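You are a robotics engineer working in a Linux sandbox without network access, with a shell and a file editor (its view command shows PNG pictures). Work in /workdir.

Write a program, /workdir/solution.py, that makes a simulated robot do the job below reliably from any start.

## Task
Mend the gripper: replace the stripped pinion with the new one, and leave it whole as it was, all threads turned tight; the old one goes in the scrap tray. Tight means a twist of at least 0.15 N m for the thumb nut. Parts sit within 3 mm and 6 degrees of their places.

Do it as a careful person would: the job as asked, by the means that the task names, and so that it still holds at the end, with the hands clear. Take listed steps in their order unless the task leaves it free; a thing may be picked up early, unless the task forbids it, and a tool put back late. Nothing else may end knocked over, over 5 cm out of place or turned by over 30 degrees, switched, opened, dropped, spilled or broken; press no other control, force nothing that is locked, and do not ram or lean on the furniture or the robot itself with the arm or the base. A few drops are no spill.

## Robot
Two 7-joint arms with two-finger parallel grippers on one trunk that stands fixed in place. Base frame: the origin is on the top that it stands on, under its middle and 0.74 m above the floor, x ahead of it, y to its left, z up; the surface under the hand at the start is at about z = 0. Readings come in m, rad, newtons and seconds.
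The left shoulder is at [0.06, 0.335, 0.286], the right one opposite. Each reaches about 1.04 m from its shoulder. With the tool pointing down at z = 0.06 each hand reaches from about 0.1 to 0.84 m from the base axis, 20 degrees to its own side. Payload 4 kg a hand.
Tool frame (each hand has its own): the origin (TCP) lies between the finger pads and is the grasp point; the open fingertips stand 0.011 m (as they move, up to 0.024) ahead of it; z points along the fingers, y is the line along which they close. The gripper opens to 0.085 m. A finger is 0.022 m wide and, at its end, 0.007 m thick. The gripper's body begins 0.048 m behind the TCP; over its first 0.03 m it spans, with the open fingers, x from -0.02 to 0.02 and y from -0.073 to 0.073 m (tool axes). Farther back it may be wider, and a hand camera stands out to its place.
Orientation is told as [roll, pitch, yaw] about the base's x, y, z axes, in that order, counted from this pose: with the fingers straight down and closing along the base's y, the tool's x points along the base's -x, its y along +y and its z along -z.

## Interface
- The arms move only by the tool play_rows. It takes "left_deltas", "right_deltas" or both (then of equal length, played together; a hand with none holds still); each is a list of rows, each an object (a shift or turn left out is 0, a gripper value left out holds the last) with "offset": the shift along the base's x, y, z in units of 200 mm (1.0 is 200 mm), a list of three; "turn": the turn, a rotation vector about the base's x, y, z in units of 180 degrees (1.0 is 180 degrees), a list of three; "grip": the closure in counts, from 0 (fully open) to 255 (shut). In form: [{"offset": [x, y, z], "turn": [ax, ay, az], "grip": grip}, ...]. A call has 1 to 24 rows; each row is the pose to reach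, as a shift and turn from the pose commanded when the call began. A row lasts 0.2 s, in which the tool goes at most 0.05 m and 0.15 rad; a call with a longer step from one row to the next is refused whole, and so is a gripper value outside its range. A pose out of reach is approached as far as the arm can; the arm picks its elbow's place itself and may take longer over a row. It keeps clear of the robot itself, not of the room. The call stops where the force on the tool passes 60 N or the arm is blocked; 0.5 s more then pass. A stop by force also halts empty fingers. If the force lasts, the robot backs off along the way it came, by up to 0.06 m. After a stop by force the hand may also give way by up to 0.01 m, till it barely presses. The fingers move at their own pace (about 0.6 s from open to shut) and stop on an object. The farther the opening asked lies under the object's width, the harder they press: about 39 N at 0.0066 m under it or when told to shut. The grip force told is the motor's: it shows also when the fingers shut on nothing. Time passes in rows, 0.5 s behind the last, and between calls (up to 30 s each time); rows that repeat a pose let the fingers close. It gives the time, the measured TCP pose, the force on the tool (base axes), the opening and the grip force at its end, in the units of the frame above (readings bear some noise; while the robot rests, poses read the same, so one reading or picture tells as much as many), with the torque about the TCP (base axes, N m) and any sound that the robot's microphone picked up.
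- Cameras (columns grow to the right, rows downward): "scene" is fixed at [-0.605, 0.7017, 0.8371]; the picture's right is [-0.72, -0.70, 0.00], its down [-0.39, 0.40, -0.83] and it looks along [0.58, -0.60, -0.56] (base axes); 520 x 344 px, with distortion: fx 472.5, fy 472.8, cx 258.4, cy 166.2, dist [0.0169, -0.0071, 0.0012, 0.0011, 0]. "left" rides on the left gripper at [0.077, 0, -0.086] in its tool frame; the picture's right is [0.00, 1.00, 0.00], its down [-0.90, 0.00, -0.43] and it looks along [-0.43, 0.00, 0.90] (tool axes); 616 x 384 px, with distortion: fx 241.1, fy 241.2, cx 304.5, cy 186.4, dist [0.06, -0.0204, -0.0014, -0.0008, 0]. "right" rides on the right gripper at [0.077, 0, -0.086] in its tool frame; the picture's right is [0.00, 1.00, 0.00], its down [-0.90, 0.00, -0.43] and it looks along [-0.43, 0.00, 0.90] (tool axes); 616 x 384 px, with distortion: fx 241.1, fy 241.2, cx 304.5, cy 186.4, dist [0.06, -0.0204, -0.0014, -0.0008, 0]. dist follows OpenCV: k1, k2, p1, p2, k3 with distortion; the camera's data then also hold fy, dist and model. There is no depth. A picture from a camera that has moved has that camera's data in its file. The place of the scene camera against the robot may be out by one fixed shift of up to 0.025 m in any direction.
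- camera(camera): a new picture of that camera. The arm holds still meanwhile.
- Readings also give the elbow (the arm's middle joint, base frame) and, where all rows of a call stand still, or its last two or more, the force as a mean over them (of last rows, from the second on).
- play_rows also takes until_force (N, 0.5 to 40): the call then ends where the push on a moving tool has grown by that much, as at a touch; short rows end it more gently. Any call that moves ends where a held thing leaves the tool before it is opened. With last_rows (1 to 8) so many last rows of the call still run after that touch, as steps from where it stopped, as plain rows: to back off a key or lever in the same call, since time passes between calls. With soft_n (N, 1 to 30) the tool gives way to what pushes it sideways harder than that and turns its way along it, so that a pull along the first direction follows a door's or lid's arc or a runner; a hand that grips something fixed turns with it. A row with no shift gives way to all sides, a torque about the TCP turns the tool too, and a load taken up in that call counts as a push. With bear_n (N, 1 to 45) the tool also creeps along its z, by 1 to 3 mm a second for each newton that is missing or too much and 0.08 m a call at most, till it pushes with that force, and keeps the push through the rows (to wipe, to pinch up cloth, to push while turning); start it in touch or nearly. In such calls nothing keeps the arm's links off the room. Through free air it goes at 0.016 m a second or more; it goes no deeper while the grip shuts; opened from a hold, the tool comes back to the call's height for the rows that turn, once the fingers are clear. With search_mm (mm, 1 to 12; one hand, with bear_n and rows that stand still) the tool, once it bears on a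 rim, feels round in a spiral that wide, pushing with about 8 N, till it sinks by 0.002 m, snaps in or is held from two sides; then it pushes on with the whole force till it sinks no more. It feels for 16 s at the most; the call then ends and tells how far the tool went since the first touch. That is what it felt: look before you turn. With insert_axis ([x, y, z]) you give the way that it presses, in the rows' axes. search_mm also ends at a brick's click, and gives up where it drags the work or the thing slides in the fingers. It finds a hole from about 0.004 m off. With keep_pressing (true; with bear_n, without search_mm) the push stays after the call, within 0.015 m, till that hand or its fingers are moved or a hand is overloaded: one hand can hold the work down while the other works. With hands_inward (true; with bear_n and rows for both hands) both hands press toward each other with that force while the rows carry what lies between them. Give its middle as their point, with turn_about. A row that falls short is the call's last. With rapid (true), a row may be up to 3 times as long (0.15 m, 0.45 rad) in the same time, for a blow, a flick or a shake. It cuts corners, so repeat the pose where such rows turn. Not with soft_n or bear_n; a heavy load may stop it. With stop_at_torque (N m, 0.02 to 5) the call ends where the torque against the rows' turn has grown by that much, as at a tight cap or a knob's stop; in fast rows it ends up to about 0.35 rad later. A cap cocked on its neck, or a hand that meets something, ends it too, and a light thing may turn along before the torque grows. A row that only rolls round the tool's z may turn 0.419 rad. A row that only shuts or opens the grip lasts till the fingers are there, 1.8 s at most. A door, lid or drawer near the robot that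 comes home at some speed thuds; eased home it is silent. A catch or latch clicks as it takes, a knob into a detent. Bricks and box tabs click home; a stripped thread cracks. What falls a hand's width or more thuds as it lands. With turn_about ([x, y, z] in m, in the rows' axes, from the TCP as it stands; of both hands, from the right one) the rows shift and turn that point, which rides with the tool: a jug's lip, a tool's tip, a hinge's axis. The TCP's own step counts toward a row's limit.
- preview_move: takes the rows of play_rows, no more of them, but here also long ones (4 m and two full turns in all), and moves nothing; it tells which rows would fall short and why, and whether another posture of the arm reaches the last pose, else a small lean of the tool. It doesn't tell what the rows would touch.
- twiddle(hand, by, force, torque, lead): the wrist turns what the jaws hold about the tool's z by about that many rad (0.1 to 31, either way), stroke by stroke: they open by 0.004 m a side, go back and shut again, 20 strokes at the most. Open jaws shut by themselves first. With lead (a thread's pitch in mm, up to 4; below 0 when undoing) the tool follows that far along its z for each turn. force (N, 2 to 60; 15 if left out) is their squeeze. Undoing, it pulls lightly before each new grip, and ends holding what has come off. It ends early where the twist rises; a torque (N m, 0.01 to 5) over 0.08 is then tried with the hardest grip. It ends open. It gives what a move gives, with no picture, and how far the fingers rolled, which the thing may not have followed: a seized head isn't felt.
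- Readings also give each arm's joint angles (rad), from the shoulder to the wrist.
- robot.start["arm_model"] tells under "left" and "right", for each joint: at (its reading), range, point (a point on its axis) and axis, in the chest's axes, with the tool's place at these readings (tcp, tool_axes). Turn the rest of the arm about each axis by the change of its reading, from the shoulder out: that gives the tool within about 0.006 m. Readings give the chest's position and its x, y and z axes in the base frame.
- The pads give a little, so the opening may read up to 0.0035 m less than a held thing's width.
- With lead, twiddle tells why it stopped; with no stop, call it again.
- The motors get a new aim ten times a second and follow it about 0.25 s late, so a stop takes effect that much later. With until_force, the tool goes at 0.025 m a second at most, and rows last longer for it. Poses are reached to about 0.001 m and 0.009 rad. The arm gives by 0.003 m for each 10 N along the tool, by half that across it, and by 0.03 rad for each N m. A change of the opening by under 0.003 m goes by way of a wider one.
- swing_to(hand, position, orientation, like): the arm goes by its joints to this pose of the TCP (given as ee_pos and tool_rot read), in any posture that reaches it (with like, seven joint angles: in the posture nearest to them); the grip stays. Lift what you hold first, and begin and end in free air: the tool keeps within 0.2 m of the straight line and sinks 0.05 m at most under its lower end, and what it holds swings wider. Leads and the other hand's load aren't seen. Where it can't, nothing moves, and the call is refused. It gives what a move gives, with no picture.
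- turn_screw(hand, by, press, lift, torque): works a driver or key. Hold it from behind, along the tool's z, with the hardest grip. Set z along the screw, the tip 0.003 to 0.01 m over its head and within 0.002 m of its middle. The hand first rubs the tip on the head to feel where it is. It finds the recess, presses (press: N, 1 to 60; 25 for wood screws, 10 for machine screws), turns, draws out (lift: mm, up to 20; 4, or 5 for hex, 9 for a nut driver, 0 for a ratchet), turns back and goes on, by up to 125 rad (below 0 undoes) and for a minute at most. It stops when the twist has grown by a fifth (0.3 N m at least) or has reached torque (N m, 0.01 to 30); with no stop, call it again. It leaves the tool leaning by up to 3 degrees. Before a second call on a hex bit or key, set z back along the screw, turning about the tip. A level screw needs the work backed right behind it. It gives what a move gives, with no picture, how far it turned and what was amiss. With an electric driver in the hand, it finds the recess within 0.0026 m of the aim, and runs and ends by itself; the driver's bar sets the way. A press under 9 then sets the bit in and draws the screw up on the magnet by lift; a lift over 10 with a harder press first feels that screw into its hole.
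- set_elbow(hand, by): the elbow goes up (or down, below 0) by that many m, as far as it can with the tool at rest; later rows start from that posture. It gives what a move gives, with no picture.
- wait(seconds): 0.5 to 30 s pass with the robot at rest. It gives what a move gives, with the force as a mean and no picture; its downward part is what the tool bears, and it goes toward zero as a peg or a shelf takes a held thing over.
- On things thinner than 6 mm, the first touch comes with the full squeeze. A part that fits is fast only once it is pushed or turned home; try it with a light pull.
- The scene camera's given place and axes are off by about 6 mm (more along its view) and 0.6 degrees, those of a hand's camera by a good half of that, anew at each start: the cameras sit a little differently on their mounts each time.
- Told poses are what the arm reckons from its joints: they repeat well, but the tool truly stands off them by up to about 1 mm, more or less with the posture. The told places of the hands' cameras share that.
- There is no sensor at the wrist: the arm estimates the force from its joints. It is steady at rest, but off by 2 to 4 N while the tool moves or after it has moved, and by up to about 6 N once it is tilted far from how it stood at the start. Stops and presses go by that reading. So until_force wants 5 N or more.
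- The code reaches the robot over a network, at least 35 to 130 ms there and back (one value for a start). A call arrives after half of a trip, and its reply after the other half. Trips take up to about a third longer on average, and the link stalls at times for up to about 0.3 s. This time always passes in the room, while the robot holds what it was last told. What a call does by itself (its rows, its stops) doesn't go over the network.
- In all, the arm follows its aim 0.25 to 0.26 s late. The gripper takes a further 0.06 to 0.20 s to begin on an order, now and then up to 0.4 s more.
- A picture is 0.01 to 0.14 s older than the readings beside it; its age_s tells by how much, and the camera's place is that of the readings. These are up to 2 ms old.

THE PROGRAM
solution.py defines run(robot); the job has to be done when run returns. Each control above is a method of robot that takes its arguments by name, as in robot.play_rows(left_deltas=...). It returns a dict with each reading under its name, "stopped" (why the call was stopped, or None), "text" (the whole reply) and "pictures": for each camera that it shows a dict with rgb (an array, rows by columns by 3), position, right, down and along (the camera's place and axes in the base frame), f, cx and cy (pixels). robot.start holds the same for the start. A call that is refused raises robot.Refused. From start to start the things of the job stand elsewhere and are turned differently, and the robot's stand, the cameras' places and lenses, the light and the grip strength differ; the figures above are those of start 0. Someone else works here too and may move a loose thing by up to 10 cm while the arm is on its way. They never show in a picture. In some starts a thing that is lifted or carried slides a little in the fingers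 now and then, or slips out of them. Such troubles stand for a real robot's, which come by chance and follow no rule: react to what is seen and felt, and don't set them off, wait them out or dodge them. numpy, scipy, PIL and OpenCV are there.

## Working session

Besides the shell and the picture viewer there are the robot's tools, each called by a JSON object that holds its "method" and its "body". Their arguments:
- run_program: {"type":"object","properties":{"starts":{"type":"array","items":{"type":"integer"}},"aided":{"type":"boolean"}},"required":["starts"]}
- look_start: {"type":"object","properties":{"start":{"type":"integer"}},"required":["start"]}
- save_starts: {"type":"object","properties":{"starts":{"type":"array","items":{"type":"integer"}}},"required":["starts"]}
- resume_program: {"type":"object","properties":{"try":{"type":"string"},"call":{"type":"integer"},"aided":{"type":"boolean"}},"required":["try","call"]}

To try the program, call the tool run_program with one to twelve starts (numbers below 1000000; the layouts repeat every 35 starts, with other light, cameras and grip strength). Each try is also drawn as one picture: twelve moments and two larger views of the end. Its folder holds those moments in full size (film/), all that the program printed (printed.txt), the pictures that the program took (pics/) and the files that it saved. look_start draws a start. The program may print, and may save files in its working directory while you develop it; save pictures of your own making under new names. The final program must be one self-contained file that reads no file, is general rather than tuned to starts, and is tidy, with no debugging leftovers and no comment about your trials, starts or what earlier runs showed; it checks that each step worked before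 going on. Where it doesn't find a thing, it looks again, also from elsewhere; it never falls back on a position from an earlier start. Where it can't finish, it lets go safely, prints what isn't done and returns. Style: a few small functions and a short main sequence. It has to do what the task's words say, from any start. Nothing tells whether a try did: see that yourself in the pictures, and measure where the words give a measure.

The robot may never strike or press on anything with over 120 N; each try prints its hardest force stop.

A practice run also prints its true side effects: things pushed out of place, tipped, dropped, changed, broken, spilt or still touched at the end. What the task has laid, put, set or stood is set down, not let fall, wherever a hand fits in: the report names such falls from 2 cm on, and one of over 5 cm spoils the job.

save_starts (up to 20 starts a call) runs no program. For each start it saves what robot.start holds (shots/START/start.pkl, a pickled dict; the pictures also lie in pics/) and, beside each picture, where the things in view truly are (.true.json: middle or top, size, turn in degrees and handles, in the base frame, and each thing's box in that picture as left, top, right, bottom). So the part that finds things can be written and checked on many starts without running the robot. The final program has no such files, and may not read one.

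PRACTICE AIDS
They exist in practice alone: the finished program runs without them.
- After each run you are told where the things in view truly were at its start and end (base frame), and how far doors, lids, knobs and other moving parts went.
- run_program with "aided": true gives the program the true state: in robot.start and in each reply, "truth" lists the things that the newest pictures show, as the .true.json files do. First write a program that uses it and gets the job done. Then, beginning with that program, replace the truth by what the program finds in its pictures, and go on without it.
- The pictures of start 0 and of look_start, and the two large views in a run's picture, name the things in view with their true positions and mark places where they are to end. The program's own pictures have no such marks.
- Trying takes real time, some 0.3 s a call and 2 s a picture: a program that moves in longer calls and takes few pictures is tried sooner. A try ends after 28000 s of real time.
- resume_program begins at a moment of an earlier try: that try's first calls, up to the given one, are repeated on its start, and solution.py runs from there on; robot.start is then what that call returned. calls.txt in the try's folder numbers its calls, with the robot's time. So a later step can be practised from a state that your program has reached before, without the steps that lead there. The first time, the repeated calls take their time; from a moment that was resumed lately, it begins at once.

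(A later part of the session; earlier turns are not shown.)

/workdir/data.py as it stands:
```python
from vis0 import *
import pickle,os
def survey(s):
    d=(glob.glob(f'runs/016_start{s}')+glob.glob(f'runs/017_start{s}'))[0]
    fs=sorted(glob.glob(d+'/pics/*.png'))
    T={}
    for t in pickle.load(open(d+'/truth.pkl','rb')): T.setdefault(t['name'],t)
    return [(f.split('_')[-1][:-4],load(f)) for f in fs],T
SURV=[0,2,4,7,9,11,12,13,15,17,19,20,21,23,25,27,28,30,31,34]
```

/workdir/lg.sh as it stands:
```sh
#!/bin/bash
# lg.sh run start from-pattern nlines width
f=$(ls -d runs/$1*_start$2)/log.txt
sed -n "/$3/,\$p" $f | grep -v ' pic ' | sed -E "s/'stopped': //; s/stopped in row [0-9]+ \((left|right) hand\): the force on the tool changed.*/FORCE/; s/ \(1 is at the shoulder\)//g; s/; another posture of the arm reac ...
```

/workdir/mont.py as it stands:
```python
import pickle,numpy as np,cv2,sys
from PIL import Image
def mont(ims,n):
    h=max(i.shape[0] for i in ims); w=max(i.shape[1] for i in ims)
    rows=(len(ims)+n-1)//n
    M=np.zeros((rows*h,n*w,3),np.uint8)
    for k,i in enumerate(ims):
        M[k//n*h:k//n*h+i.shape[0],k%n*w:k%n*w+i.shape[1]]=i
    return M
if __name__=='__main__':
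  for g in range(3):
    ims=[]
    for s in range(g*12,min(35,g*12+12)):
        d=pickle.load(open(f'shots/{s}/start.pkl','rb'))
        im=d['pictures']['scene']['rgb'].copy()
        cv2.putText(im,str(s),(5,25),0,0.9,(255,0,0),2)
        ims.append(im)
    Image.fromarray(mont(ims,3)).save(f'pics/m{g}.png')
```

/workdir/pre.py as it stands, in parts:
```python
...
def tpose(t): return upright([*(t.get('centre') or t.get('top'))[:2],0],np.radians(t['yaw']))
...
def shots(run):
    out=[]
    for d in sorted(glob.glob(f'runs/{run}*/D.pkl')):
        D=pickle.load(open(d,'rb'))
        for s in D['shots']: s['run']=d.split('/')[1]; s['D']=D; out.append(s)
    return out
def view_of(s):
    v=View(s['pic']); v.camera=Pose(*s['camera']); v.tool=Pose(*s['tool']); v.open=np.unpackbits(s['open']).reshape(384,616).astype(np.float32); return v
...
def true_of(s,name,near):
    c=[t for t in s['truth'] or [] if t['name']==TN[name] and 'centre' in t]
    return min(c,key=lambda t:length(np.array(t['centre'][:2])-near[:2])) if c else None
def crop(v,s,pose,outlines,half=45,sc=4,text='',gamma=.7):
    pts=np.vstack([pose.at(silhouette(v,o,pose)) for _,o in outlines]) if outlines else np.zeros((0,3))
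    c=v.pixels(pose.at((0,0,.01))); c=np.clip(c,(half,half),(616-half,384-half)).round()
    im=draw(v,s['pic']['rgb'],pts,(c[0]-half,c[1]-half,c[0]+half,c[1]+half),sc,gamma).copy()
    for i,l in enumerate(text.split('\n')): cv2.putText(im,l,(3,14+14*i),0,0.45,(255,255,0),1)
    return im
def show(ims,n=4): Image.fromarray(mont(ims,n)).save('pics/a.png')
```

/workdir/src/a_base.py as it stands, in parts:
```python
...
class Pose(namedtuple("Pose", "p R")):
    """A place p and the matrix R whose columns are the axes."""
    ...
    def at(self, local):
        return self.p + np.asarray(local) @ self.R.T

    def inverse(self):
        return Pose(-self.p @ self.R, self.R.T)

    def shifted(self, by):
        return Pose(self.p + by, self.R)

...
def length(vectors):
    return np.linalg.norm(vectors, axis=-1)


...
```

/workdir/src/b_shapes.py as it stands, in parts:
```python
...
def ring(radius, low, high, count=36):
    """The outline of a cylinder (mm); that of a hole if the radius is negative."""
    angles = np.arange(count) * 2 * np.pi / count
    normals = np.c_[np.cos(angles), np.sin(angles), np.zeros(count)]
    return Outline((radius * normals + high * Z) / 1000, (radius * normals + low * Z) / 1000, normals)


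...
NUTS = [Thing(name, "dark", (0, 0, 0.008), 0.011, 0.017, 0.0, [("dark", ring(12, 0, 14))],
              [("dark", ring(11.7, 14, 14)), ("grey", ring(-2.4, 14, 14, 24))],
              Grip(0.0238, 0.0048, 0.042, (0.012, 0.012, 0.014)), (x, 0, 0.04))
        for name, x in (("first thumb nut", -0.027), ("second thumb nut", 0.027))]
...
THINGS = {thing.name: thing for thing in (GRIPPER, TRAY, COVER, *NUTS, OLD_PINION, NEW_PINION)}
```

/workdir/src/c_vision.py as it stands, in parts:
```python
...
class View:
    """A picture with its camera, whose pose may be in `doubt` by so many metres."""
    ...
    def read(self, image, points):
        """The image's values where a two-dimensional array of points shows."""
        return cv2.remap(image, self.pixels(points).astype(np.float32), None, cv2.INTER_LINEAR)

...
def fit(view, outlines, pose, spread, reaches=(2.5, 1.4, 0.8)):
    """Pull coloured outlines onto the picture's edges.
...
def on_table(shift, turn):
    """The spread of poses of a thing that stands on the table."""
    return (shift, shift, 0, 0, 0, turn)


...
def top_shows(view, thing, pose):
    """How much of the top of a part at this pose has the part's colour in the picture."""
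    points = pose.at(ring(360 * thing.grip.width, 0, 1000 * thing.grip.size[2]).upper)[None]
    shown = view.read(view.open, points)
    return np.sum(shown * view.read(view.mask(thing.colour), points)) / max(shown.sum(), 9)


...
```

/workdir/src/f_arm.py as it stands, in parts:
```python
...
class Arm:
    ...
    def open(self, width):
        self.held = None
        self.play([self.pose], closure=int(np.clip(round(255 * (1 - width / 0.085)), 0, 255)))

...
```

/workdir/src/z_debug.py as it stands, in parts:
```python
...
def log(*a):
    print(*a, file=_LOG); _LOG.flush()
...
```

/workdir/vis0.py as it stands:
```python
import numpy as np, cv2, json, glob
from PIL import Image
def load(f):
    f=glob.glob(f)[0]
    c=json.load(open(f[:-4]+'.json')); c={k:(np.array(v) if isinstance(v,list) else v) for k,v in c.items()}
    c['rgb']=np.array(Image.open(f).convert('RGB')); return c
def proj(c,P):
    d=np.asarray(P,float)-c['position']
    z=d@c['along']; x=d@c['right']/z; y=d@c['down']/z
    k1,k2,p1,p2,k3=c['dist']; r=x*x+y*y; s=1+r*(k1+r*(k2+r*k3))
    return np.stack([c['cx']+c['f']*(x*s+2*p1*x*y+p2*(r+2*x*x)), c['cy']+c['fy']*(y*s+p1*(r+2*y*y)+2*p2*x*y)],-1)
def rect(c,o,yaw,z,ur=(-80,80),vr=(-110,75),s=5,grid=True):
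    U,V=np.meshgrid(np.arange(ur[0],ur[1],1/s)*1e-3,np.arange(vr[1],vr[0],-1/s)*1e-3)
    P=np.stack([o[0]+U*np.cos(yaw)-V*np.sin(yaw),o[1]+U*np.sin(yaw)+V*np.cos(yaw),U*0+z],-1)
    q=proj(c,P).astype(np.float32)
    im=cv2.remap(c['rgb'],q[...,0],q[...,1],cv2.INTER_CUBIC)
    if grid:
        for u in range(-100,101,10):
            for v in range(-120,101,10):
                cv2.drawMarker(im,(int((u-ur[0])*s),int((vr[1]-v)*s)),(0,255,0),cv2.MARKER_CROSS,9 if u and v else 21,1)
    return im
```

View /workdir/pics/a.png

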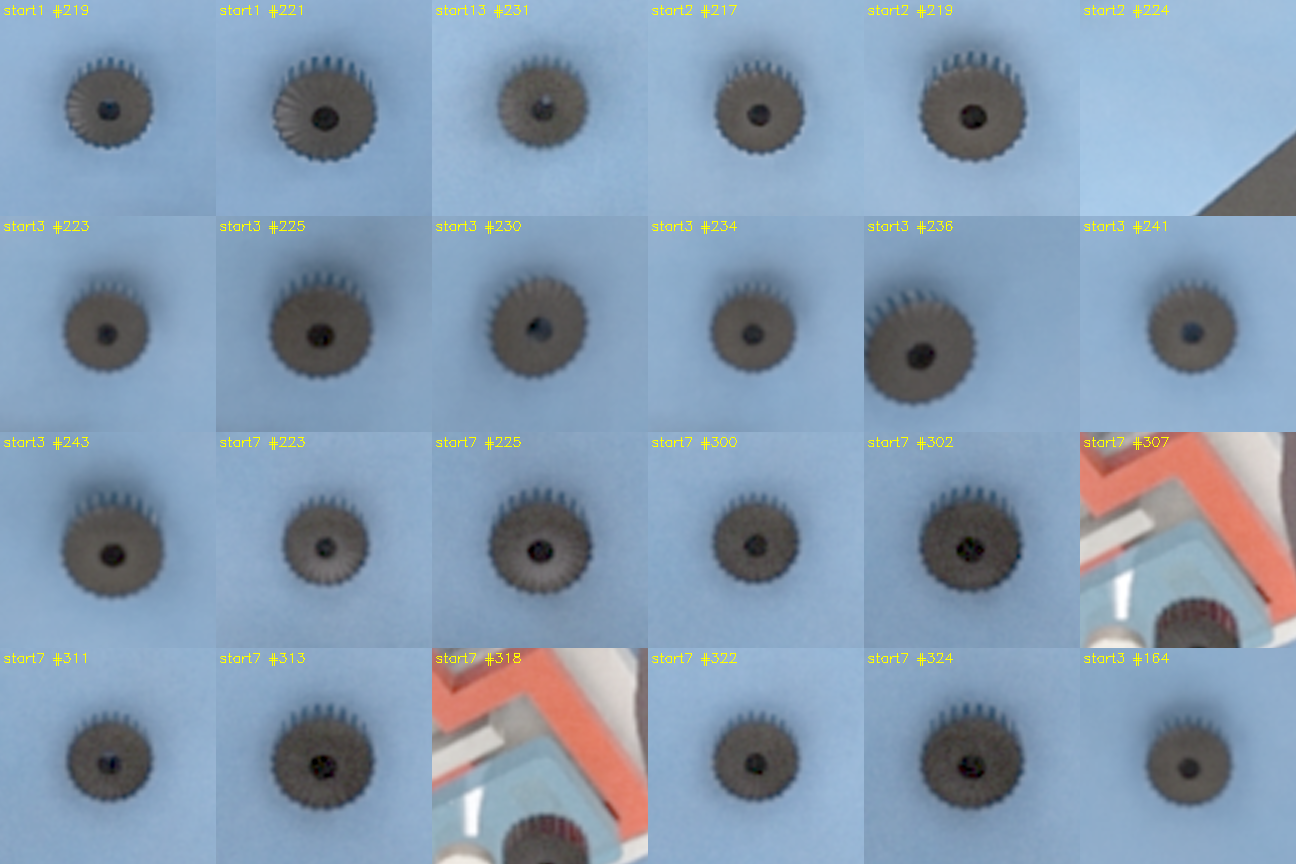

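```bash
cd /workdir && cat > t.py <<'E'
from pre import *
S=shots('021')+shots('019')
rows=[]
for s in S:
    if 'spot' in s and 'nut' in s['spot'][0]:
        name,guess,got=s['spot']; guess=Pose(*guess)
        t=true_of(s,name,guess.p)
        if t is None or t['centre'][2]>0.02: continue
        v=view_of(s); tp=tpose(t)
        if length(tp.p-guess.p)>0.03: continue
        rows.append((s,v,guess,tp,t))
LOG={'warm':(0.6,0,-0.6),'grey':(0.6,0,0)}
om=View.mix
View.mix=lambda self,c: np.log(self.rgb+0.04)@np.float32(LOG[c]) if c in LOG else om(self,c)
for s,v,guess,tp,t in rows:
    out=[]
    for fine in ([("warm", ring(11.7, 14, 14)), ("grey", ring(-2.4, 14, 14, 24))],[("warm", ring(11.7, 14, 14))],[("grey", ring(-2.4, 14, 14, 24))]):
        p,sh=fit(v,fine,tp.shifted((.002,-.002,0)),on_table(.005,0))
        out.append(f"{(p.p-tp.p)[:2]*1000} {sh:.2f}")
    print(s['run'],s['n'],*out, f"{top_shows(v,NUTS[0],tp):.2f}", sep=' | ')
E
python3 t.py
```

```text
021_start1 | 219 | [ 0.84 -0.53] 0.78 | [ 1.98 -1.27] 0.94 | [ 0.6  -0.33] 1.00 | 1.00
021_start1 | 221 | [0.93 0.04] 0.85 | [ 1.18 -0.14] 0.97 | [-0.32  1.19] 0.67 | 1.00
021_start13 | 231 | [ 0.58 -0.54] 0.73 | [ 1.87 -1.67] 0.81 | [ 0.44 -0.41] 1.00 | 1.00
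021_start2 | 217 | [ 0.6  -0.06] 0.87 | [1.07 0.11] 0.86 | [-0.28 -0.05] 1.00 | 1.00
021_start2 | 219 | [0.85 0.03] 0.85 | [1.38 0.38] 1.00 | [ 0.11 -0.16] 0.96 | 1.00
021_start3 | 223 | [-1.12 -0.49] 0.75 | [-1.44  1.08] 0.69 | [-1.23 -0.58] 1.00 | 1.00
021_start3 | 225 | [-0.81  0.06] 0.78 | [-0.04  0.44] 0.67 | [-1.36 -0.41] 1.00 | 1.00
021_start3 | 234 | [-1.02 -0.51] 0.75 | [0.08 0.34] 0.64 | [-1.55 -0.38] 1.00 | 1.00
021_start3 | 241 | [-0.92 -0.58] 0.77 | [ 0.22 -0.92] 0.78 | [-1.29 -0.56] 1.00 | 1.00
021_start3 | 243 | [-1.14 -0.89] 0.78 | [-0.09 -0.85] 0.94 | [-1.42 -0.92] 1.00 | 1.00
021_start7 | 223 | [-0.29 -0.08] 0.67 | [-0.95  0.82] 0.69 | [-0.33 -0.25] 1.00 | 0.93
021_start7 | 225 | [-0.27 -0.23] 0.75 | [-0.03  0.54] 0.94 | [-0.32 -0.47] 1.00 | 0.98
021_start7 | 300 | [-0.92  0.61] 0.67 | [-1.17  1.3 ] 0.64 | [-0.79  0.14] 0.92 | 1.00
021_start7 | 302 | [-1.27  0.33] 0.65 | [-1.16  0.96] 0.67 | [-1.06 -0.04] 0.88 | 1.00
021_start7 | 311 | [ 0.64 -0.29] 0.68 | [-1.32  1.23] 0.67 | [-0.38 -0.45] 1.00 | 1.00
021_start7 | 313 | [-1.05  0.55] 0.72 | [-1.24  0.79] 0.67 | [-1.    0.29] 0.75 | 1.00
021_start7 | 322 | [-0.65 -0.08] 0.72 | [-0.99  1.31] 0.61 | [-0.6  -0.34] 1.00 | 1.00
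021_start7 | 324 | [-0.98  0.6 ] 0.70 | [-1.09  1.  ] 0.67 | [-0.96 -0.03] 0.79 | 1.00
019_start3 | 164 | [-1.22 -0.  ] 0.73 | [ 0.02 -0.6 ] 0.67 | [-1.64 -0.13] 1.00 | 1.00
019_start7 | 164 | [-0.15  0.23] 0.72 | [1.52 0.01] 0.64 | [-0.41  0.25] 1.00 | 1.00
```

```bash
cd /workdir && python3 - <<'E'
import re
s=open('t.py').read()
s=s.replace("LOG={'warm':(0.6,0,-0.6),'grey':(0.6,0,0)}","LOG={'warm':(0,0,-0.6),'grey':(0.6,0,0)}")
s=s.replace('''[("grey", ring(-2.4, 14, 14, 24))]):''','''[("dark", ring(11.7, 14, 14)), ("grey", ring(-2.4, 14, 14, 24))],[("grey", ring(-2.4, 14, 14, 24))]):''')
open('t.py','w').write(s)
E
python3 t.py
```

```text
021_start1 | 219 | [ 1.11 -0.6 ] 1.00 | [ 1.39 -0.85] 1.00 | [ 0.88 -0.45] 0.88 | [ 0.6  -0.33] 1.00 | 1.00
021_start1 | 221 | [0.48 0.26] 0.88 | [0.44 0.2 ] 1.00 | [0.21 0.44] 0.77 | [-0.32  1.19] 0.67 | 1.00
021_start13 | 231 | [ 1.04 -0.84] 0.98 | [ 1.32 -1.41] 1.00 | [ 0.8  -0.74] 0.87 | [ 0.44 -0.41] 1.00 | 1.00
021_start2 | 217 | [ 0.2  -0.22] 0.98 | [ 0.31 -0.24] 1.00 | [-0.05 -0.19] 0.90 | [-0.28 -0.05] 1.00 | 1.00
021_start2 | 219 | [0.57 0.24] 0.95 | [0.72 0.28] 0.92 | [0.15 0.18] 0.82 | [ 0.11 -0.16] 0.96 | 1.00
021_start3 | 223 | [-1.18 -0.12] 1.00 | [-1.12  0.14] 1.00 | [-1.29 -0.33] 0.88 | [-1.23 -0.58] 1.00 | 1.00
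021_start3 | 225 | [-1.09  0.16] 1.00 | [-0.95  0.43] 0.97 | [-1.29 -0.08] 0.85 | [-1.36 -0.41] 1.00 | 1.00
021_start3 | 234 | [-1.17 -0.15] 1.00 | [-0.9   0.19] 1.00 | [-1.3  -0.31] 0.90 | [-1.55 -0.38] 1.00 | 1.00
021_start3 | 241 | [-0.78 -0.54] 1.00 | [-0.37 -0.52] 1.00 | [-0.98 -0.54] 0.92 | [-1.29 -0.56] 1.00 | 1.00
021_start3 | 243 | [-1.   -0.85] 0.95 | [-0.48 -0.74] 0.92 | [-1.23 -0.87] 0.83 | [-1.42 -0.92] 1.00 | 1.00
021_start7 | 223 | [-0.19  0.08] 1.00 | [-0.05  0.28] 1.00 | [-0.23 -0.09] 0.92 | [-0.33 -0.25] 1.00 | 0.93
021_start7 | 225 | [-0.15 -0.02] 1.00 | [-0.03  0.28] 1.00 | [-0.22 -0.25] 0.87 | [-0.32 -0.47] 1.00 | 0.98
021_start7 | 300 | [-0.44  0.52] 0.95 | [-0.26  0.57] 1.00 | [-0.41  0.3 ] 0.98 | [-0.79  0.14] 0.92 | 1.00
021_start7 | 302 | [-0.54  0.32] 0.95 | [-0.45  0.37] 1.00 | [-0.56  0.11] 0.87 | [-1.06 -0.04] 0.88 | 1.00
021_start7 | 311 | [-0.35  0.16] 1.00 | [-0.33  0.51] 1.00 | [-0.34 -0.1 ] 0.95 | [-0.38 -0.45] 1.00 | 1.00
021_start7 | 313 | [-0.49  0.39] 0.92 | [-0.42  0.42] 1.00 | [-0.48  0.12] 0.83 | [-1.    0.29] 0.75 | 1.00
021_start7 | 322 | [-0.32  0.29] 1.00 | [-0.24  0.67] 1.00 | [-0.25  0.1 ] 0.93 | [-0.6  -0.34] 1.00 | 1.00
021_start7 | 324 | [-0.36  0.39] 0.90 | [-0.27  0.45] 1.00 | [-0.35  0.04] 0.80 | [-0.96 -0.03] 0.79 | 1.00
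019_start3 | 164 | [-1.02 -0.01] 1.00 | [-0.56  0.06] 1.00 | [-1.22 -0.04] 0.87 | [-1.64 -0.13] 1.00 | 1.00
019_start7 | 164 | [0.26 0.35] 1.00 | [0.8  0.47] 1.00 | [0.05 0.39] 0.90 | [-0.41  0.25] 1.00 | 1.00
```

```bash
cd /workdir && cat > t.py <<'E'
from pre import *
S=shots('021')+shots('019')
for s in S:
    if s['held']:
        name,ht=s['held']; P=Pose(*s['tool'])@Pose(*ht).inverse()
        t=true_of(s,name,P.p)
        if t is None: print(s['run'],s['n'],name,'none'); continue
        h={'cover':.005,'new pinion':.012,'old pinion':.012}.get(name,.007)
        d=(np.array(t['centre'])-P.at((0,0,h)))@Pose(*s['tool']).R
        print(s['run'],s['n'],name,(d*1000).round(1),t.get('tilt'),round(s['opening'],4))
E
python3 t.py; grep -h -B3 -A3 "slipped" runs/021_start4/printed.txt runs/021_start23/printed.txt runs/019_start0/printed.txt; ./lg.sh 021 4 'take off the cover' 22 170; ./lg.sh 021 23 'take off the cover' 22 170
```

```text
021_start1 142 old pinion [ 0.  -0.2  0. ] 0 0.0181
021_start1 178 new pinion [ 0.3 -0.3 -0.7] 1 0.0181
021_start1 181 new pinion [-0.  -0.2 -0.6] 1 0.0181
021_start1 183 new pinion [ 0.4  0.  -0.4] 1 0.0181
021_start1 203 cover [ 0.6 -0.3  0. ] 1 0.0456
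021_start1 206 cover [0.9 0.3 0. ] 1 0.0456
021_start1 208 cover [-0.4  0.2  0.6] 1 0.0456
021_start12 158 old pinion [ 0.  -0.3 -0.1] 0 0.018
021_start13 165 old pinion [ 0.2 -0.1 -0.2] 1 0.018
021_start13 190 new pinion [-0.6 -0.3 -0.7] 0 0.018
021_start13 195 new pinion [-0.2 -0.6 -0.2] 0 0.018
021_start13 197 new pinion [-0.1 -0.1 -0.4] 0 0.018
021_start13 215 cover [0.4 0.  0.9] 0 0.0456
021_start13 218 cover [-0.4 -0.3  0.9] 0 0.0456
021_start13 220 cover [ 0.4 -0.4  1.1] 0 0.0456
021_start17 161 old pinion [-0.3 -0.  -0.2] 0 0.0181
021_start2 142 old pinion [ 0.4  0.  -1. ] 0 0.0173
021_start2 178 new pinion [ 0.3  0.3 -0.2] 1 0.018
021_start2 181 new pinion [ 0.7  0.2 -0.3] 1 0.018
021_start2 183 new pinion [ 0.4  0.1 -0.3] 1 0.018
021_start2 201 cover [0.  0.  0.6] 0 0.0456
021_start2 204 cover [-0.3  0.   0.1] 1 0.0456
021_start2 206 cover [-0.8  0.3  0.3] 1 0.0456
021_start20 175 old pinion [-0.3 -0.2  0.3] 14 0.0181
021_start3 142 old pinion [ 2.5  0.4 -0.4] 0 0.0181
021_start3 184 new pinion [ 0.9  0.5 -0.2] 1 0.0181
021_start3 187 new pinion [ 1.   0.6 -0.2] 1 0.0181
021_start3 189 new pinion [0.3 0.3 0.1] 1 0.0181
021_start3 207 cover [ 1.  -0.5  1. ] 0 0.0461
021_start3 210 cover [0.4 0.9 0.8] 1 0.0461
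021_start3 212 cover [0.2 0.9 0.9] 0 0.0461
021_start3 248 first thumb nut [ 1.2  0.1 -0.7] 0 0.0237
021_start3 251 first thumb nut [ 0.6  0.6 -0.2] 0 0.0237
021_start3 253 first thumb nut [-0.3  0.9 -0.3] 0 0.0237
021_start30 120 second thumb nut [-0.9  0.5 -0.1] 0 0.024
021_start7 142 old pinion [-1.1 -0.1 -0.2] 1 0.0181
021_start7 184 new pinion [-1.   0.   0.4] 0 0.0181
021_start7 187 new pinion [-0.9 -0.1 -0.4] 1 0.0181
021_start7 189 new pinion [-1.   0.4 -0. ] 0 0.0181
021_start7 207 cover [-0.   0.1  0.7] 0 0.0456
021_start7 210 cover [0.4 0.3 0.4] 1 0.0456
021_start7 212 cover [-0.2  0.3  0.1] 1 0.0456
021_start7 230 first thumb nut [-0.1  0.3 -0.3] 2 0.0235
021_start7 233 first thumb nut [-0.2 -0.3 -0.9] 2 0.0235
021_start9 142 old pinion [-0.1  1.   0.4] 0 0.0179
019_start3 90 old pinion [ 1.3 -0.2  0.1] 1 0.0181
019_start3 129 new pinion [-0.3 -0.1 -0.1] 0 0.0181
019_start3 132 new pinion [ 0.7  0.9 -0.1] 1 0.0181
019_start3 135 new pinion [ 0.   1.1 -0.1] 1 0.0181
019_start3 150 cover [ 0.  -0.5  0.1] 0 0.0456
019_start3 153 cover [0.2 0.4 1.1] 0 0.0456
019_start3 156 cover [0.3 1.  0.9] 0 0.0456
019_start7 90 old pinion [-0.8  0.2 -1. ] 1 0.0181
019_start7 129 new pinion [-0.8  0.6 -0.1] 0 0.0181
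019_start7 132 new pinion [-0.3  0.2  0.2] 0 0.0181
019_start7 135 new pinion [-0.2 -0.2 -0. ] 0 0.0181
019_start7 150 cover [-1.4  0.3  1.3] 0 0.0456
019_start7 153 cover [-1.4  0.6  1.6] 0 0.0456
019_start7 156 cover [-1.  -0.1  1.6] 0 0.0456
not done: take off the cover - the cover slipped out of the fingers
t 499.5 cpu 15
--
not done: take off the cover - the cover slipped out of the fingers
t 502.8 cpu 12
--
not done: take off the first thumb nut - the first thumb nut slipped out of the fingers
t 252.2 cpu 13
==== take off the cover t=482.4 cpu=14 fitter=left
  #119 t485.1 l  p[.1363,-.0516,.1151] r[.003,.0,2.859] w.0361 F[.5,.6,-1.7] Mz.15 q7 -1.772 
     spot gripper [ .1671 -.0608  .    ] -> [ .1671 -.0605  .    ] -15.8
  #121 t486.3 l  p[.1362,-.0518,.1151] r[.003,.0,2.857] w.0521 F[1.5,.8,-2.1] Mz.13 q7 -1.772 
  #122 t487.3 l  p[.1674,-.0601,.0836] r[.0,-.003,2.866] w.0521 F[.5,.1,-.4] Mz.06 q7 -1.742 
  #123 t489.2 l {'until_force': 6} p[.1669,-.0602,.0551] r[-.002,.0,2.864] w.0521 F[-.2,-.9,1.3] Mz.26 q7 -1.789 
  #124 t49.9 l  p[.1672,-.0608,.0562] r[-.005,.0,2.866] w.0456 F[-.6,.4,4.7] Mz.17 q7 -1.787 
  #125 t492.6 l  p[.167,-.0606,.0828] r[-.004,.002,2.867] w.0456 F[1.0,.0,-1.7] Mz.13 q7 -1.749 
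  #127 t496.9 l  p[.0519,-.1138,.0826] r[.004,-.004,1.318] w.0 F[-1.1,-1.6,-1.9] Mz.06 q7 -.639 {'stopped in row 14 (left hand): the held thing left the tool; the command
  #128 t499.5 wait r {'seconds': 2} p[.0518,-.6152,.42] r[-.003,.0,1.546] w.0851 F[-.9,-.1,-.5] Mz.01 q7 .0 
end 499.5 cpu 14.797213804
==== take off the cover t=489.4 cpu=11 fitter=left
  #122 t49.8 l  p[.247,-.1414,.115] r[.003,-.003,1.599] w.0356 F[.4,1.5,1.6] Mz.15 q7 -.349 
     spot gripper [ .2473 -.1747  .    ] -> [ .2466 -.1771  .    ] 97.5
  #124 t492.0 l  p[.2469,-.1415,.1149] r[.002,-.003,1.599] w.0516 F[.2,1.7,1.5] Mz.16 q7 -.349 
  #125 t493.1 l  p[.2469,-.1766,.0837] r[-.002,.002,1.702] w.0516 F[.7,1.7,1.0] Mz.05 q7 -.436 
  #126 t494.8 l {'until_force': 6} p[.2463,-.1769,.0542] r[-.002,.002,1.702] w.0516 F[1.9,1.2,1.5] Mz.19 q7 -.468 
  #127 t496.2 l  p[.2464,-.1773,.055] r[.0,.002,1.7] w.0456 F[.8,1.8,2.9] Mz.14 q7 -.463 
  #128 t497.8 l  p[.2467,-.1767,.0834] r[.0,.004,1.7] w.0456 F[.8,.4,.1] Mz-.03 q7 -.436 
  #130 t50.2 l  p[.3219,-.0741,.0836] r[-.011,-.005,1.704] w.0048 F[.6,.4,-.1] Mz.07 q7 -.332 {'stopped in row 6 (left hand): the held thing left the tool; the commanded 
  #131 t502.8 wait r {'seconds': 2} p[.052,-.6149,.42] r[-.004,.0,1.541] w.0852 F[-.4,1.0,-.4] Mz-.06 q7 -.003 
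end 502.8 cpu 11.882847403
```

```bash
cd /workdir && cat > t.py <<'E'
from pre import *
S=shots('021')
ims=[]
for s in S:
    if s['held'] and s['run'] in ('021_start3','021_start7'):
        name,ht=s['held']; P=Pose(*s['tool'])@Pose(*ht).inverse()
        v=view_of(s)
        ims.append(crop(v,s,P,THINGS[name].fine,half=70 if name=='cover' else 46,sc=2 if name=='cover' else 3,text=f"{s['run'][4:]} #{s['n']}",gamma=.6)[:276,:276])
show(ims,5)
E
python3 t.py
```

```text
(no output)
```

View /workdir/pics/a.png

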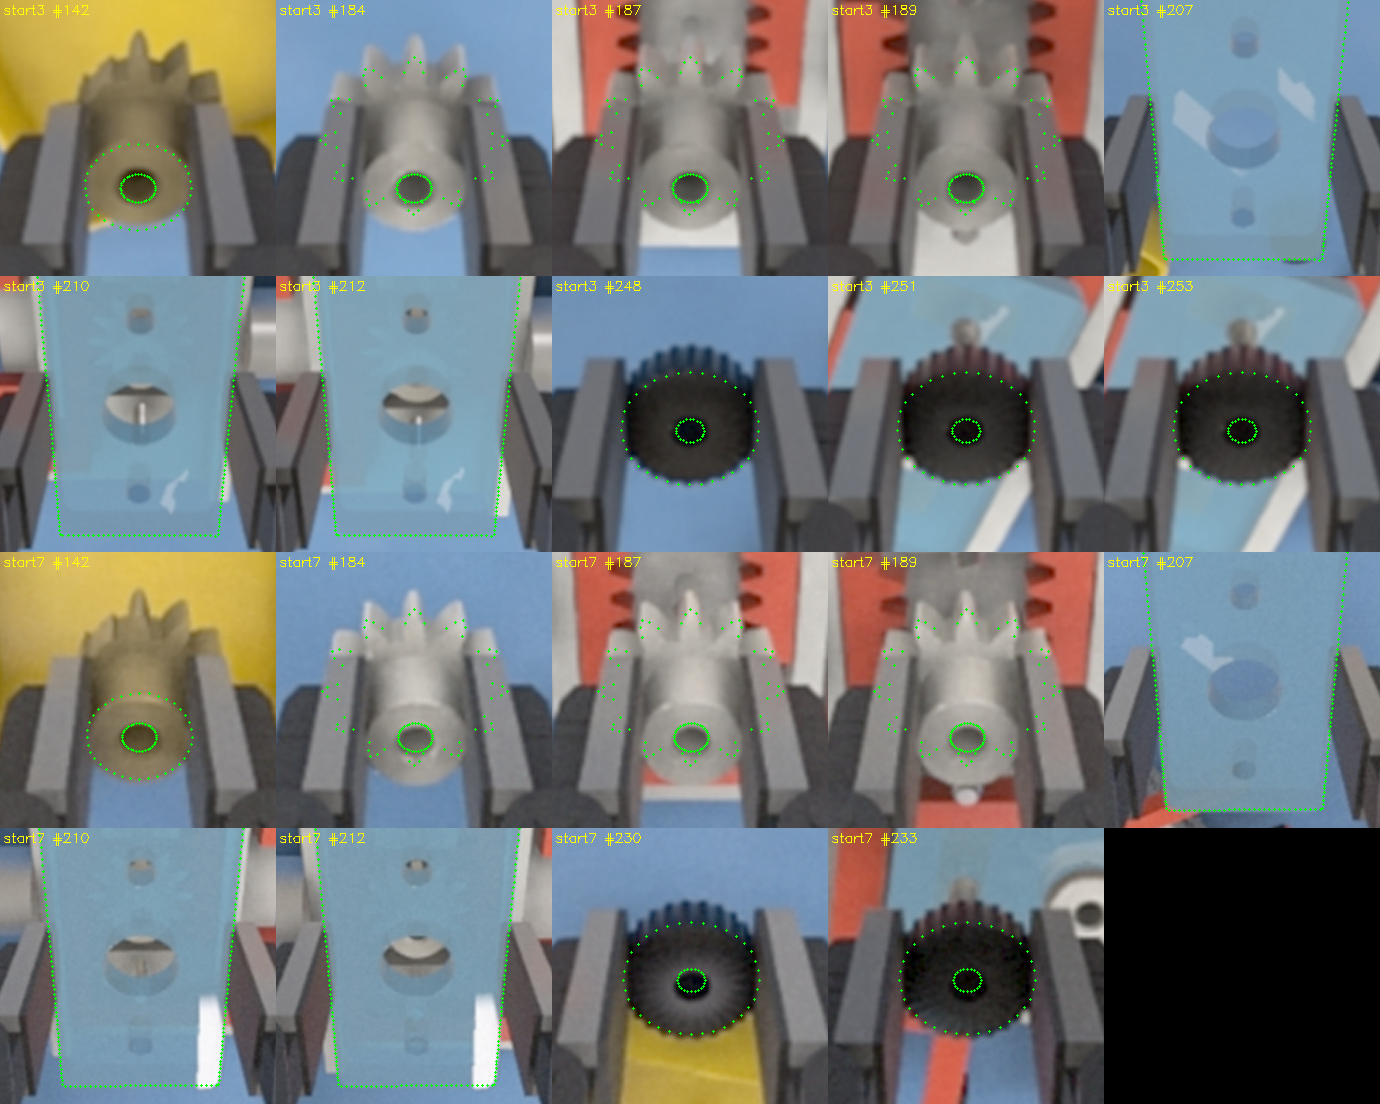

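```bash
cd /workdir && for s in 12 17 20 30; do echo "--- $s"; grep -B5 "REFUSED" runs/021_start$s/log.txt | grep -v ' pic ' | cut -c1-330; grep "swing_to" runs/021_start$s/calls.txt | tail -2 | cut -c1-400; done
```

```text
--- 12
     spot gripper [ 0.1931 -0.0743  0.    ] -> [ 0.1933 -0.0741  0.    ] 147.7
  #168 t542.9 play_ l  p[0.1655, -0.0565, 0.3704] r[0.004, -0.002, 2.581] w0.0297 F[1.1, -1.7, -0.6] Mz0.04 q7 -1.1 
  #169 t550.6 swing l  p[0.0517, 0.6144, 0.4201] r[0.002, 0.002, -1.538] w0.0297 F[1.9, -0.3, -1.4] Mz0.07 q7 -0.007 
  #170 t551.7 play_ r  p[0.0518, -0.6147, 0.4195] r[0.002, -0.001, 1.543] w0.0405 F[-1.5, 1.5, -0.4] Mz-0.04 q7 0.0 
  REFUSED swing_to it found no way there; nothing moved
13 41.3 s swing_to
169 550.6 s swing_to
--- 17
  #166 t620.1 play_ l  p[0.1374, -0.1603, 0.0396] r[0.0, 0.002, 2.094] w0.0309 F[0.1, 1.0, -0.7] Mz0.1 q7 -0.384 
  #167 t621.3 play_ l  p[0.1373, -0.1592, 0.1003] r[0.0, 0.004, 2.094] w0.0309 F[0.0, 1.3, 0.0] Mz0.0 q7 -0.384 
==== fit the new pinion t=621.3 cpu=18 fitter=right
  #168 t623.3 play_ l  p[0.1374, -0.1589, 0.3701] r[0.0, 0.004, 2.096] w0.0309 F[-0.7, 2.3, -1.0] Mz-0.07 q7 -0.384 
  #169 t631.6 swing l  p[0.0513, 0.6149, 0.42] r[0.001, 0.003, -1.546] w0.0309 F[0.5, 1.6, -0.5] Mz0.05 q7 0.002 
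  REFUSED swing_to it found no way there; nothing moved
149 604.0 s swing_to
169 631.6 s swing_to
--- 20
  preview short ["row 1, 2, 3 (row 1: the arm would meet the robot's body; short by 0.048 m and 0.209 rad; another posture of the arm reaches the last pose)"]
  preview short ["row 2 (row 2: the arm would meet the robot's body; short by 0.028 m and 0.192 rad; another posture of the arm reaches the last pose)"]
  preview short ["row 3 (row 3: the arm would meet the robot's body; short by 0.194 m and 1.292 rad; another posture of the arm reaches the last pose)"]
  preview short ["row 3 (row 3: the arm would meet the robot's body; short by 0.159 m and 0.768 rad; another posture of the arm reaches the last pose)"]
  #173 t586.8 play_ r  p[-0.0866, -0.1616, 0.3698] r[0.0, 0.0, -0.429] w0.0181 F[-1.5, 1.3, -0.9] Mz-0.12 q7 0.627 
  REFUSED swing_to it found no way there; nothing moved
155 565.0 s swing_to
157 575.4 s swing_to
--- 30
  preview short ["row 2 (row 2: the arm would meet the robot's body; short by 0.026 m and 3.613 rad; another posture of the arm reaches the last pose)"]
  preview short ["row 2 (row 2: the arm would meet the robot's body; short by 0.021 m and 3.735 rad; another posture of the arm reaches the last pose)"]
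  preview short ['row 2, 3 (row 2: joint 7 at its end (1 is at the shoulder); short by 0.015 m and 2.094 rad; another posture of the arm reaches the last pose)']
  preview short ['row 2, 3 (row 2: joint 7 at its end (1 is at the shoulder); short by 0.013 m and 2.234 rad; another posture of the arm reaches the last pose)']
  #118 t635.5 play_ r  p[0.1227, 0.1006, 0.3705] r[-0.003, 0.003, 1.995] w0.024 F[-0.4, 1.8, -0.5] Mz-0.05 q7 3.058 
  REFUSED swing_to it found no way there; nothing moved
12 39.6 s swing_to
13 43.9 s swing_to
```

```bash
cd /workdir && cut -c1-260 runs/022_start7/log.txt | sed -E 's/(gripper |long rac|short ra|window c|new pini|stripped|scrap tr)\[[^]]*\] y/\1 y/g' | head -50; ./lg.sh 021 7 'screw on the first' 200 220 | tail -n +14 | head -52
```

```text
  #1 pic right gripper  y76 short ra y76 long rac y76 new pini y136 window c y76 thumb nu[0.161, 0.123, 0.047] y-131 thumb nu[0.236, 0.269, 0.007] y64 stri
  #2 t880.8 twidd r {'by': 3.0, 'force': 8, 'lead': 1, 'torque': 0.05} p[0.1606, 0.1238, 0.0681] r[-0.004, 0.002, -1.035] w0.0365 F[-0.3, 1.0, 0.8] Mz-0.11 q7 0.059 {'stopped': 'the twist at the wrist rose to the torque asked for', 'fingers rolled': 1.466, 'st
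  #3 pic right gripper  y76 short ra y76 long rac y76 new pini y136 window c y76 thumb nu[0.161, 0.124, 0.047] y134 thumb nu[0.236, 0.269, 0.007] y64 strippe
  #4 t882.0 play_ r  p[0.1606, 0.1238, 0.0681] r[-0.004, 0.002, -1.035] w0.0232 F[-0.4, 1.0, 0.8] Mz-0.15 q7 0.059 
  #5 pic right gripper  y76 short ra y76 long rac y76 new pini y136 window c y76 thumb nu[0.161, 0.124, 0.047] y134 thumb nu[0.236, 0.269, 0.007] y64 strippe
  #6 t883.7 play_ r {'bear_n': 20, 'keep_pressing': True} p[0.1605, 0.1239, 0.068] r[-0.002, 0.0, -1.035] w0.0232 F[-0.6, -5.6, 20.7] Mz-0.08 q7 0.056 
  #7 t885.3 play_ r {'bear_n': 20, 'keep_pressing': True} p[0.1604, 0.124, 0.0678] r[0.002, -0.002, -1.091] w0.0232 F[-0.9, -5.2, 20.7] Mz0.05 q7 0.005 
  #8 pic right gripper  y76 short ra y76 long rac y76 new pini y136 window c y76 thumb nu[0.161, 0.124, 0.047] y131 thumb nu[0.236, 0.269, 0.007] y64 strippe
  #9 t887.0 play_ r {'bear_n': 20, 'keep_pressing': True} p[0.1603, 0.1243, 0.0676] r[0.003, -0.002, -1.149] w0.0232 F[-1.3, -5.6, 18.8] Mz0.01 q7 -0.042 
  #10 pic right gripper  y76 short ra y76 long rac y76 new pini y136 window c y76 thumb nu[0.161, 0.124, 0.047] y129 thumb nu[0.236, 0.269, 0.007] y64 stripp
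  #11 t888.7 play_ r {'bear_n': 20, 'keep_pressing': True} p[0.1603, 0.1245, 0.0674] r[0.002, -0.004, -1.206] w0.0232 F[-1.0, -4.9, 18.7] Mz-0.2 q7 -0.087 
  #12 pic right gripper  y76 short ra y76 long rac y76 new pini y136 window c y76 thumb nu[0.161, 0.124, 0.047] y126 thumb nu[0.236, 0.269, 0.007] y64 stripp
  #13 t890.3 play_ r {'bear_n': 20, 'keep_pressing': True} p[0.1604, 0.1245, 0.0671] r[0.002, 0.005, -1.269] w0.0232 F[-1.8, -3.6, 19.3] Mz-0.07 q7 -0.141 
  #14 pic right gripper  y76 short ra y76 long rac y76 new pini y136 window c y76 thumb nu[0.161, 0.124, 0.047] y123 thumb nu[0.236, 0.269, 0.007] y64 strip
  #15 t892.0 play_ r {'bear_n': 20, 'keep_pressing': True} p[0.1604, 0.1247, 0.0667] r[0.002, 0.002, -1.33] w0.0232 F[-1.5, -4.6, 20.0] Mz-0.01 q7 -0.19 
  #16 pic right gripper  y76 short ra y76 long rac y76 new pini y136 window c y76 thumb nu[0.161, 0.124, 0.047] y120 thumb nu[0.236, 0.269, 0.007] y64 stri
  #17 t893.7 play_ r {'bear_n': 20, 'keep_pressing': True} p[0.1605, 0.1247, 0.0665] r[-0.002, 0.003, -1.385] w0.0232 F[-2.0, -4.0, 18.8] Mz0.04 q7 -0.234 
  #18 pic right gripper  y76 short ra y76 long rac y76 new pini y136 window c y76 thumb nu[0.161, 0.124, 0.047] y117 thumb nu[0.236, 0.269, 0.007] y64 stri
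  #19 t895.4 play_ r {'bear_n': 20, 'keep_pressing': True} p[0.1606, 0.1248, 0.0664] r[-0.003, 0.007, -1.445] w0.0232 F[-1.8, -3.6, 17.4] Mz0.02 q7 -0.281 
  #20 pic right gripper  y76 short ra y76 long rac y76 new pini y136 window c y76 thumb nu[0.161, 0.124, 0.047] y114 thumb nu[0.236, 0.269, 0.007] y64 stri
  #21 t897.1 play_ r {'bear_n': 20, 'keep_pressing': True} p[0.1604, 0.125, 0.0662] r[-0.002, 0.007, -1.508] w0.0232 F[-0.9, -3.9, 21.1] Mz0.12 q7 -0.333 
  #22 pic right gripper  y76 short ra y76 long rac y76 new pini y136 window c y76 thumb nu[0.161, 0.124, 0.047] y111 thumb nu[0.236, 0.269, 0.007] y64 stri
  #23 t898.8 play_ r {'bear_n': 20, 'keep_pressing': True} p[0.1603, 0.1252, 0.0657] r[0.002, 0.005, -1.567] w0.0235 F[-1.0, -4.3, 21.5] Mz0.1 q7 -0.386 
  #24 pic right gripper  y76 short ra y76 long rac y76 new pini y136 window c y76 thumb nu[0.161, 0.124, 0.047] y109 thumb nu[0.236, 0.269, 0.007] y64 stri
  #25 t900.4 play_ r {'bear_n': 20, 'keep_pressing': True} p[0.1607, 0.125, 0.0652] r[0.0, 0.01, -1.627] w0.0235 F[-1.1, -3.4, 19.0] Mz0.12 q7 -0.436 
  #26 pic right gripper  y76 short ra y75 long rac y76 new pini y136 window c y76 thumb nu[0.161, 0.124, 0.047] y106 thumb nu[0.236, 0.269, 0.007] y64 stri
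  #27 t902.1 play_ r {'bear_n': 20, 'keep_pressing': True} p[0.1604, 0.1255, 0.0644] r[0.004, 0.009, -1.689] w0.0235 F[-0.5, -2.8, 19.8] Mz0.08 q7 -0.489 
  #28 pic right gripper  y76 short ra y75 long rac y76 new pini y136 window c y76 thumb nu[0.161, 0.124, 0.047] y105 thumb nu[0.236, 0.269, 0.007] y64 stri
  #29 t903.8 play_ r {'bear_n': 20, 'keep_pressing': True} p[0.1605, 0.1258, 0.0639] r[0.0, 0.002, -1.74] w0.0235 F[0.1, -3.5, 21.7] Mz0.34 q7 -0.522 
  #30 pic right gripper  y76 short ra y75 long rac y76 new pini y136 window c y76 thumb nu[0.161, 0.124, 0.047] y105 thumb nu[0.236, 0.269, 0.007] y64 stri
  #31 t905.5 play_ r {'bear_n': 20, 'keep_pressing': True} p[0.1605, 0.1256, 0.0639] r[0.0, 0.003, -1.799] w0.024 F[1.1, -4.1, 21.3] Mz0.18 q7 -0.571 
  #32 pic right gripper  y76 short ra y75 long rac y76 new pini y136 window c y76 thumb nu[0.161, 0.125, 0.047] y104 thumb nu[0.236, 0.269, 0.007] y64 stri
  #33 t907.1 play_ r {'bear_n': 20, 'keep_pressing': True} p[0.1605, 0.1254, 0.0639] r[0.0, 0.003, -1.859] w0.024 F[1.4, -3.2, 18.4] Mz0.3 q7 -0.618 
  #34 pic right gripper  y76 short ra y75 long rac y76 new pini y135 window c y76 thumb nu[0.16, 0.125, 0.047] y104 thumb nu[0.236, 0.269, 0.007] y64 strip
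     spot gripper [.1671 .1496 .    ] -> [.1676 .1491 .    ] 77.0
  #234 t708.1 r {'until_force': 5} p[.1605,.1229,.0735] r[.0,.003,-.075] w.0232 F[-.3,.7,2.9] Mz.08 q7 1.243 {"FORCE
  #235 t717.1 twidd r {'by': 3.0,'force': 18,'lead': np.float64(1.0)} p[.161,.1229,.0729] r[.0,.002,-3.073] w.0351 F[-1.0,1.4,1.9] Mz-.06 q7 -1.175 {'fingers rolled': 3.002,'strokes': 2}
  #236 t72.8 r  p[.1608,.1223,.0728] r[-.002,-.007,-.075] w.0351 F[.3,.3,.2] Mz-.04 q7 .846 
  #237 t722.3 r  p[.1618,.1227,.0731] r[-.002,-.005,-.075] w.0351 F[-.3,-.4,.6] Mz-.15 q7 .85 
  #238 t731.5 twidd r {'by': 3.0,'force': 18,'lead': np.float64(1.0)} p[.1597,.123,.0721] r[.005,.0,-3.07] w.0356 F[1.3,.3,.2] Mz-.05 q7 -1.4 {'fingers rolled': 3.002,'strokes': 2}
  #239 t734.5 r  p[.1603,.1232,.0733] r[.003,.002,-.069] w.0356 F[-.8,.8,.0] Mz-.07 q7 .829 
  #240 t735.3 r  p[.1606,.1236,.0725] r[-.005,-.003,-.075] w.0356 F[-.6,1.1,.4] Mz-.07 q7 .831 
  #241 t744.5 twidd r {'by': 3.0,'force': 18,'lead': np.float64(1.0)} p[.1611,.123,.0718] r[.004,-.002,-3.074] w.0356 F[.2,-.6,.9] Mz-.07 q7 -1.419 {'fingers rolled': 3.002,'strokes': 2}
  #242 t747.6 r  p[.1614,.1227,.0719] r[.008,.0,-.073] w.0356 F[-.6,.0,1.0] Mz-.03 q7 .803 
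  #243 t748.4 r  p[.1616,.1234,.0723] r[.0,.004,-.07] w.0356 F[.1,.1,.2] Mz.0 q7 .819 
  #244 t757.9 twidd r {'by': 3.0,'force': 18,'lead': np.float64(1.0)} p[.1606,.123,.0718] r[.003,-.002,-3.067] w.0351 F[.4,.9,.7] Mz-.09 q7 -1.426 {'fingers rolled': 3.002,'strokes': 2}
  #245 t76.9 r  p[.1609,.1233,.0722] r[-.002,.0,-.068] w.0351 F[-.8,-.6,1.4] Mz-.07 q7 .806 
  #246 t761.7 r  p[.1604,.1234,.0717] r[-.003,-.002,-.07] w.0351 F[-.7,-.3,1.9] Mz-.19 q7 .803 
  #247 t77.9 twidd r {'by': 3.0,'force': 18,'lead': np.float64(1.0)} p[.1612,.1226,.0717] r[.003,-.002,-3.072] w.0351 F[.4,-.2,1.5] Mz-.13 q7 -1.443 {'fingers rolled': 3.002,'strokes': 2}
  #248 t773.8 r  p[.1619,.1232,.0722] r[.0,.0,-.072] w.0351 F[-.2,-.5,1.3] Mz-.06 q7 .787 
  #249 t774.6 r  p[.1613,.1233,.071] r[-.002,-.003,-.075] w.0351 F[-.2,-.5,1.6] Mz-.12 q7 .78 
  #250 t784.0 twidd r {'by': 3.0,'force': 18,'lead': np.float64(1.0)} p[.1605,.123,.0702] r[-.002,-.004,-3.072] w.0356 F[-.1,.0,1.5] Mz-.17 q7 -1.452 {'fingers rolled': 3.002,'strokes': 2}
  #251 t786.9 r  p[.1607,.1233,.0713] r[.0,.0,-.07] w.0356 F[-.2,.3,.5] Mz-.05 q7 .778 
  #252 t787.7 r  p[.1609,.1234,.0715] r[.005,.004,-.073] w.0356 F[-.3,.0,.4] Mz-.02 q7 .775 
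  #253 t796.9 twidd r {'by': 3.0,'force': 18,'lead': np.float64(1.0)} p[.1608,.1233,.07] r[.0,-.002,-3.072] w.0356 F[-.9,.1,.5] Mz-.07 q7 -1.466 {'fingers rolled': 3.002,'strokes': 2}
  #254 t80.0 r  p[.1609,.1235,.0703] r[-.003,-.002,-.072] w.0356 F[.3,.0,.8] Mz.01 q7 .775 
  #255 t80.8 r  p[.1609,.1235,.0703] r[-.003,-.002,-.072] w.0356 F[.0,.5,1.1] Mz-.01 q7 .777 
  #256 t81.0 twidd r {'by': 3.0,'force': 18,'lead': np.float64(1.0)} p[.1609,.1233,.0699] r[.003,-.001,-3.075] w.0351 F[.6,-.5,1.4] Mz-.05 q7 -1.468 {'fingers rolled': 3.002,'strokes': 2}
  #257 t813.1 r  p[.161,.1232,.0698] r[.003,.003,-.068] w.0351 F[.7,-.4,1.0] Mz.08 q7 .864 
  #258 t813.9 r  p[.1607,.1232,.0696] r[.002,.002,-.073] w.0351 F[1.0,.1,1.2] Mz.01 q7 .86 
  #259 t823.0 twidd r {'by': 3.0,'force': 18,'lead': np.float64(1.0)} p[.1611,.1234,.0692] r[.004,.0,-3.07] w.0351 F[-.4,-.1,1.3] Mz-.01 q7 -1.391 {'fingers rolled': 3.002,'strokes': 2}
  #260 t826.0 r  p[.1614,.1236,.0695] r[.003,.002,-.064] w.0351 F[-1.1,.3,.4] Mz.0 q7 .88 
  #261 t826.8 r  p[.1612,.1233,.0694] r[-.005,-.004,-.068] w.0351 F[-.9,.6,.0] Mz-.06 q7 .878 
  #262 t836.0 twidd r {'by': 3.0,'force': 18,'lead': np.float64(1.0)} p[.1607,.1235,.0687] r[.002,-.004,-3.072] w.0356 F[.2,.9,1.3] Mz-.1 q7 -1.374 {'fingers rolled': 3.002,'strokes': 2}
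  #263 t839.0 r  p[.1609,.1235,.0687] r[.003,.004,-.068] w.0356 F[.2,.9,1.5] Mz-.05 q7 .866 
  #264 t839.8 r  p[.1608,.1236,.0687] r[.002,.002,-.072] w.0356 F[-.1,.6,1.4] Mz-.04 q7 .864 
  #265 t849.0 twidd r {'by': 3.0,'force': 18,'lead': np.float64(1.0)} p[.1611,.1232,.0681] r[.0,-.002,-3.074] w.0356 F[.0,.5,.7] Mz-.1 q7 -1.388 {'fingers rolled': 3.002,'strokes': 2}
  #266 t851.9 r  p[.1614,.1231,.0681] r[-.002,.0,-.064] w.0356 F[.1,.3,1.3] Mz-.06 q7 .883 
  #267 t852.7 r  p[.1611,.1229,.0679] r[-.004,-.002,-.07] w.0356 F[.0,.7,1.5] Mz-.07 q7 .876 
  #268 t862.0 twidd r {'by': 3.0,'force': 18,'lead': np.float64(1.0)} p[.1603,.1228,.0678] r[.0,.002,-3.066] w.0351 F[.2,.2,.3] Mz-.07 q7 -1.386 {'fingers rolled': 3.002,'strokes': 2}
  #269 t865.0 r  p[.1611,.1228,.0682] r[.002,.004,-.067] w.0351 F[.5,-.2,.5] Mz.02 q7 .869 
  #270 t865.7 r  p[.1618,.1237,.068] r[.002,.004,-.072] w.0351 F[-.2,-.3,.7] Mz-.09 q7 .867 
  #271 t898.0 twidd r {'by': 3.0,'force': 18,'lead': np.float64(1.0)} p[.1603,.1235,.0684] r[.0,-.003,-1.004] w.0365 F[.0,-.4,.7] Mz-.03 q7 .223 {'fingers rolled': 3.002,'strokes': 5}
  #272 t901.3 r  p[.1607,.1231,.0681] r[.004,-.005,1.997] w.0365 F[-.6,.3,1.0] Mz.08 q7 2.73 
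  #273 t905.2 r  p[.1609,.1235,.0679] r[.0,.005,-.07] w.0365 F[-.6,-.5,.7] Mz-.09 q7 .716 
  #274 t935.6 twidd r {'by': 3.0,'force': 18,'lead': np.float64(1.0)} p[.1623,.1224,.0677] r[.0,-.009,-2.689] w.0365 F[-1.3,-.2,.9] Mz-.05 q7 -1.194 {'fingers rolled': 3.002,'strokes': 5}
  #275 t938.7 r  p[.1631,.1219,.0675] r[.005,-.004,.313] w.0365 F[.1,.5,1.7] Mz-.03 q7 1.115 
  #276 t939.9 r  p[.1613,.1234,.0686] r[.0,.002,-.074] w.0365 F[-.5,.0,.0] Mz-.11 q7 .756 
  #277 t966.4 twidd r {'by': 3.0,'force': 18,'lead': np.float64(1.0)} p[.1612,.122,.0685] r[.0,.005,-.452] w.0351 F[.0,.1,1.5] Mz-.04 q7 .426 {'it turns too hard,or the strokes slip,at about .36 N m','fingers rolled': .7
  #278 t967.4 r  p[.161,.1219,.099] r[.0,.005,-.452] w.0351 F[.1,-.1,-.6] Mz-.14 q7 .459 
  #280 t97.3 r  p[.16,.1178,.1147] r[-.002,.002,-1.801] w.0351 F[-.2,-.4,.5] Mz.15 q7 -.731 
     spot gripper [.1671 .1496 .    ] -> [.1437 .1058 .    ] -148.2
  #283 t976.4 r  p[.172,.1231,.1148] r[.003,.004,.553] w.0351 F[-.3,-1.2,.1] Mz-.04 q7 1.424 
     spot gripper [.1437 .1058 .    ] -> [.1432 .1053 .    ] -148.1
  #285 t977.5 r  p[.172,.1231,.115] r[.003,.002,.552] w.0351 F[.3,-1.5,.0] Mz-.02 q7 1.421 
  #287 t979.2 r  p[.1659,.1196,.0986] r[-.003,-.001,-.073] w.0351 F[.2,1.0,2.9] Mz.06 q7 .805 
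```

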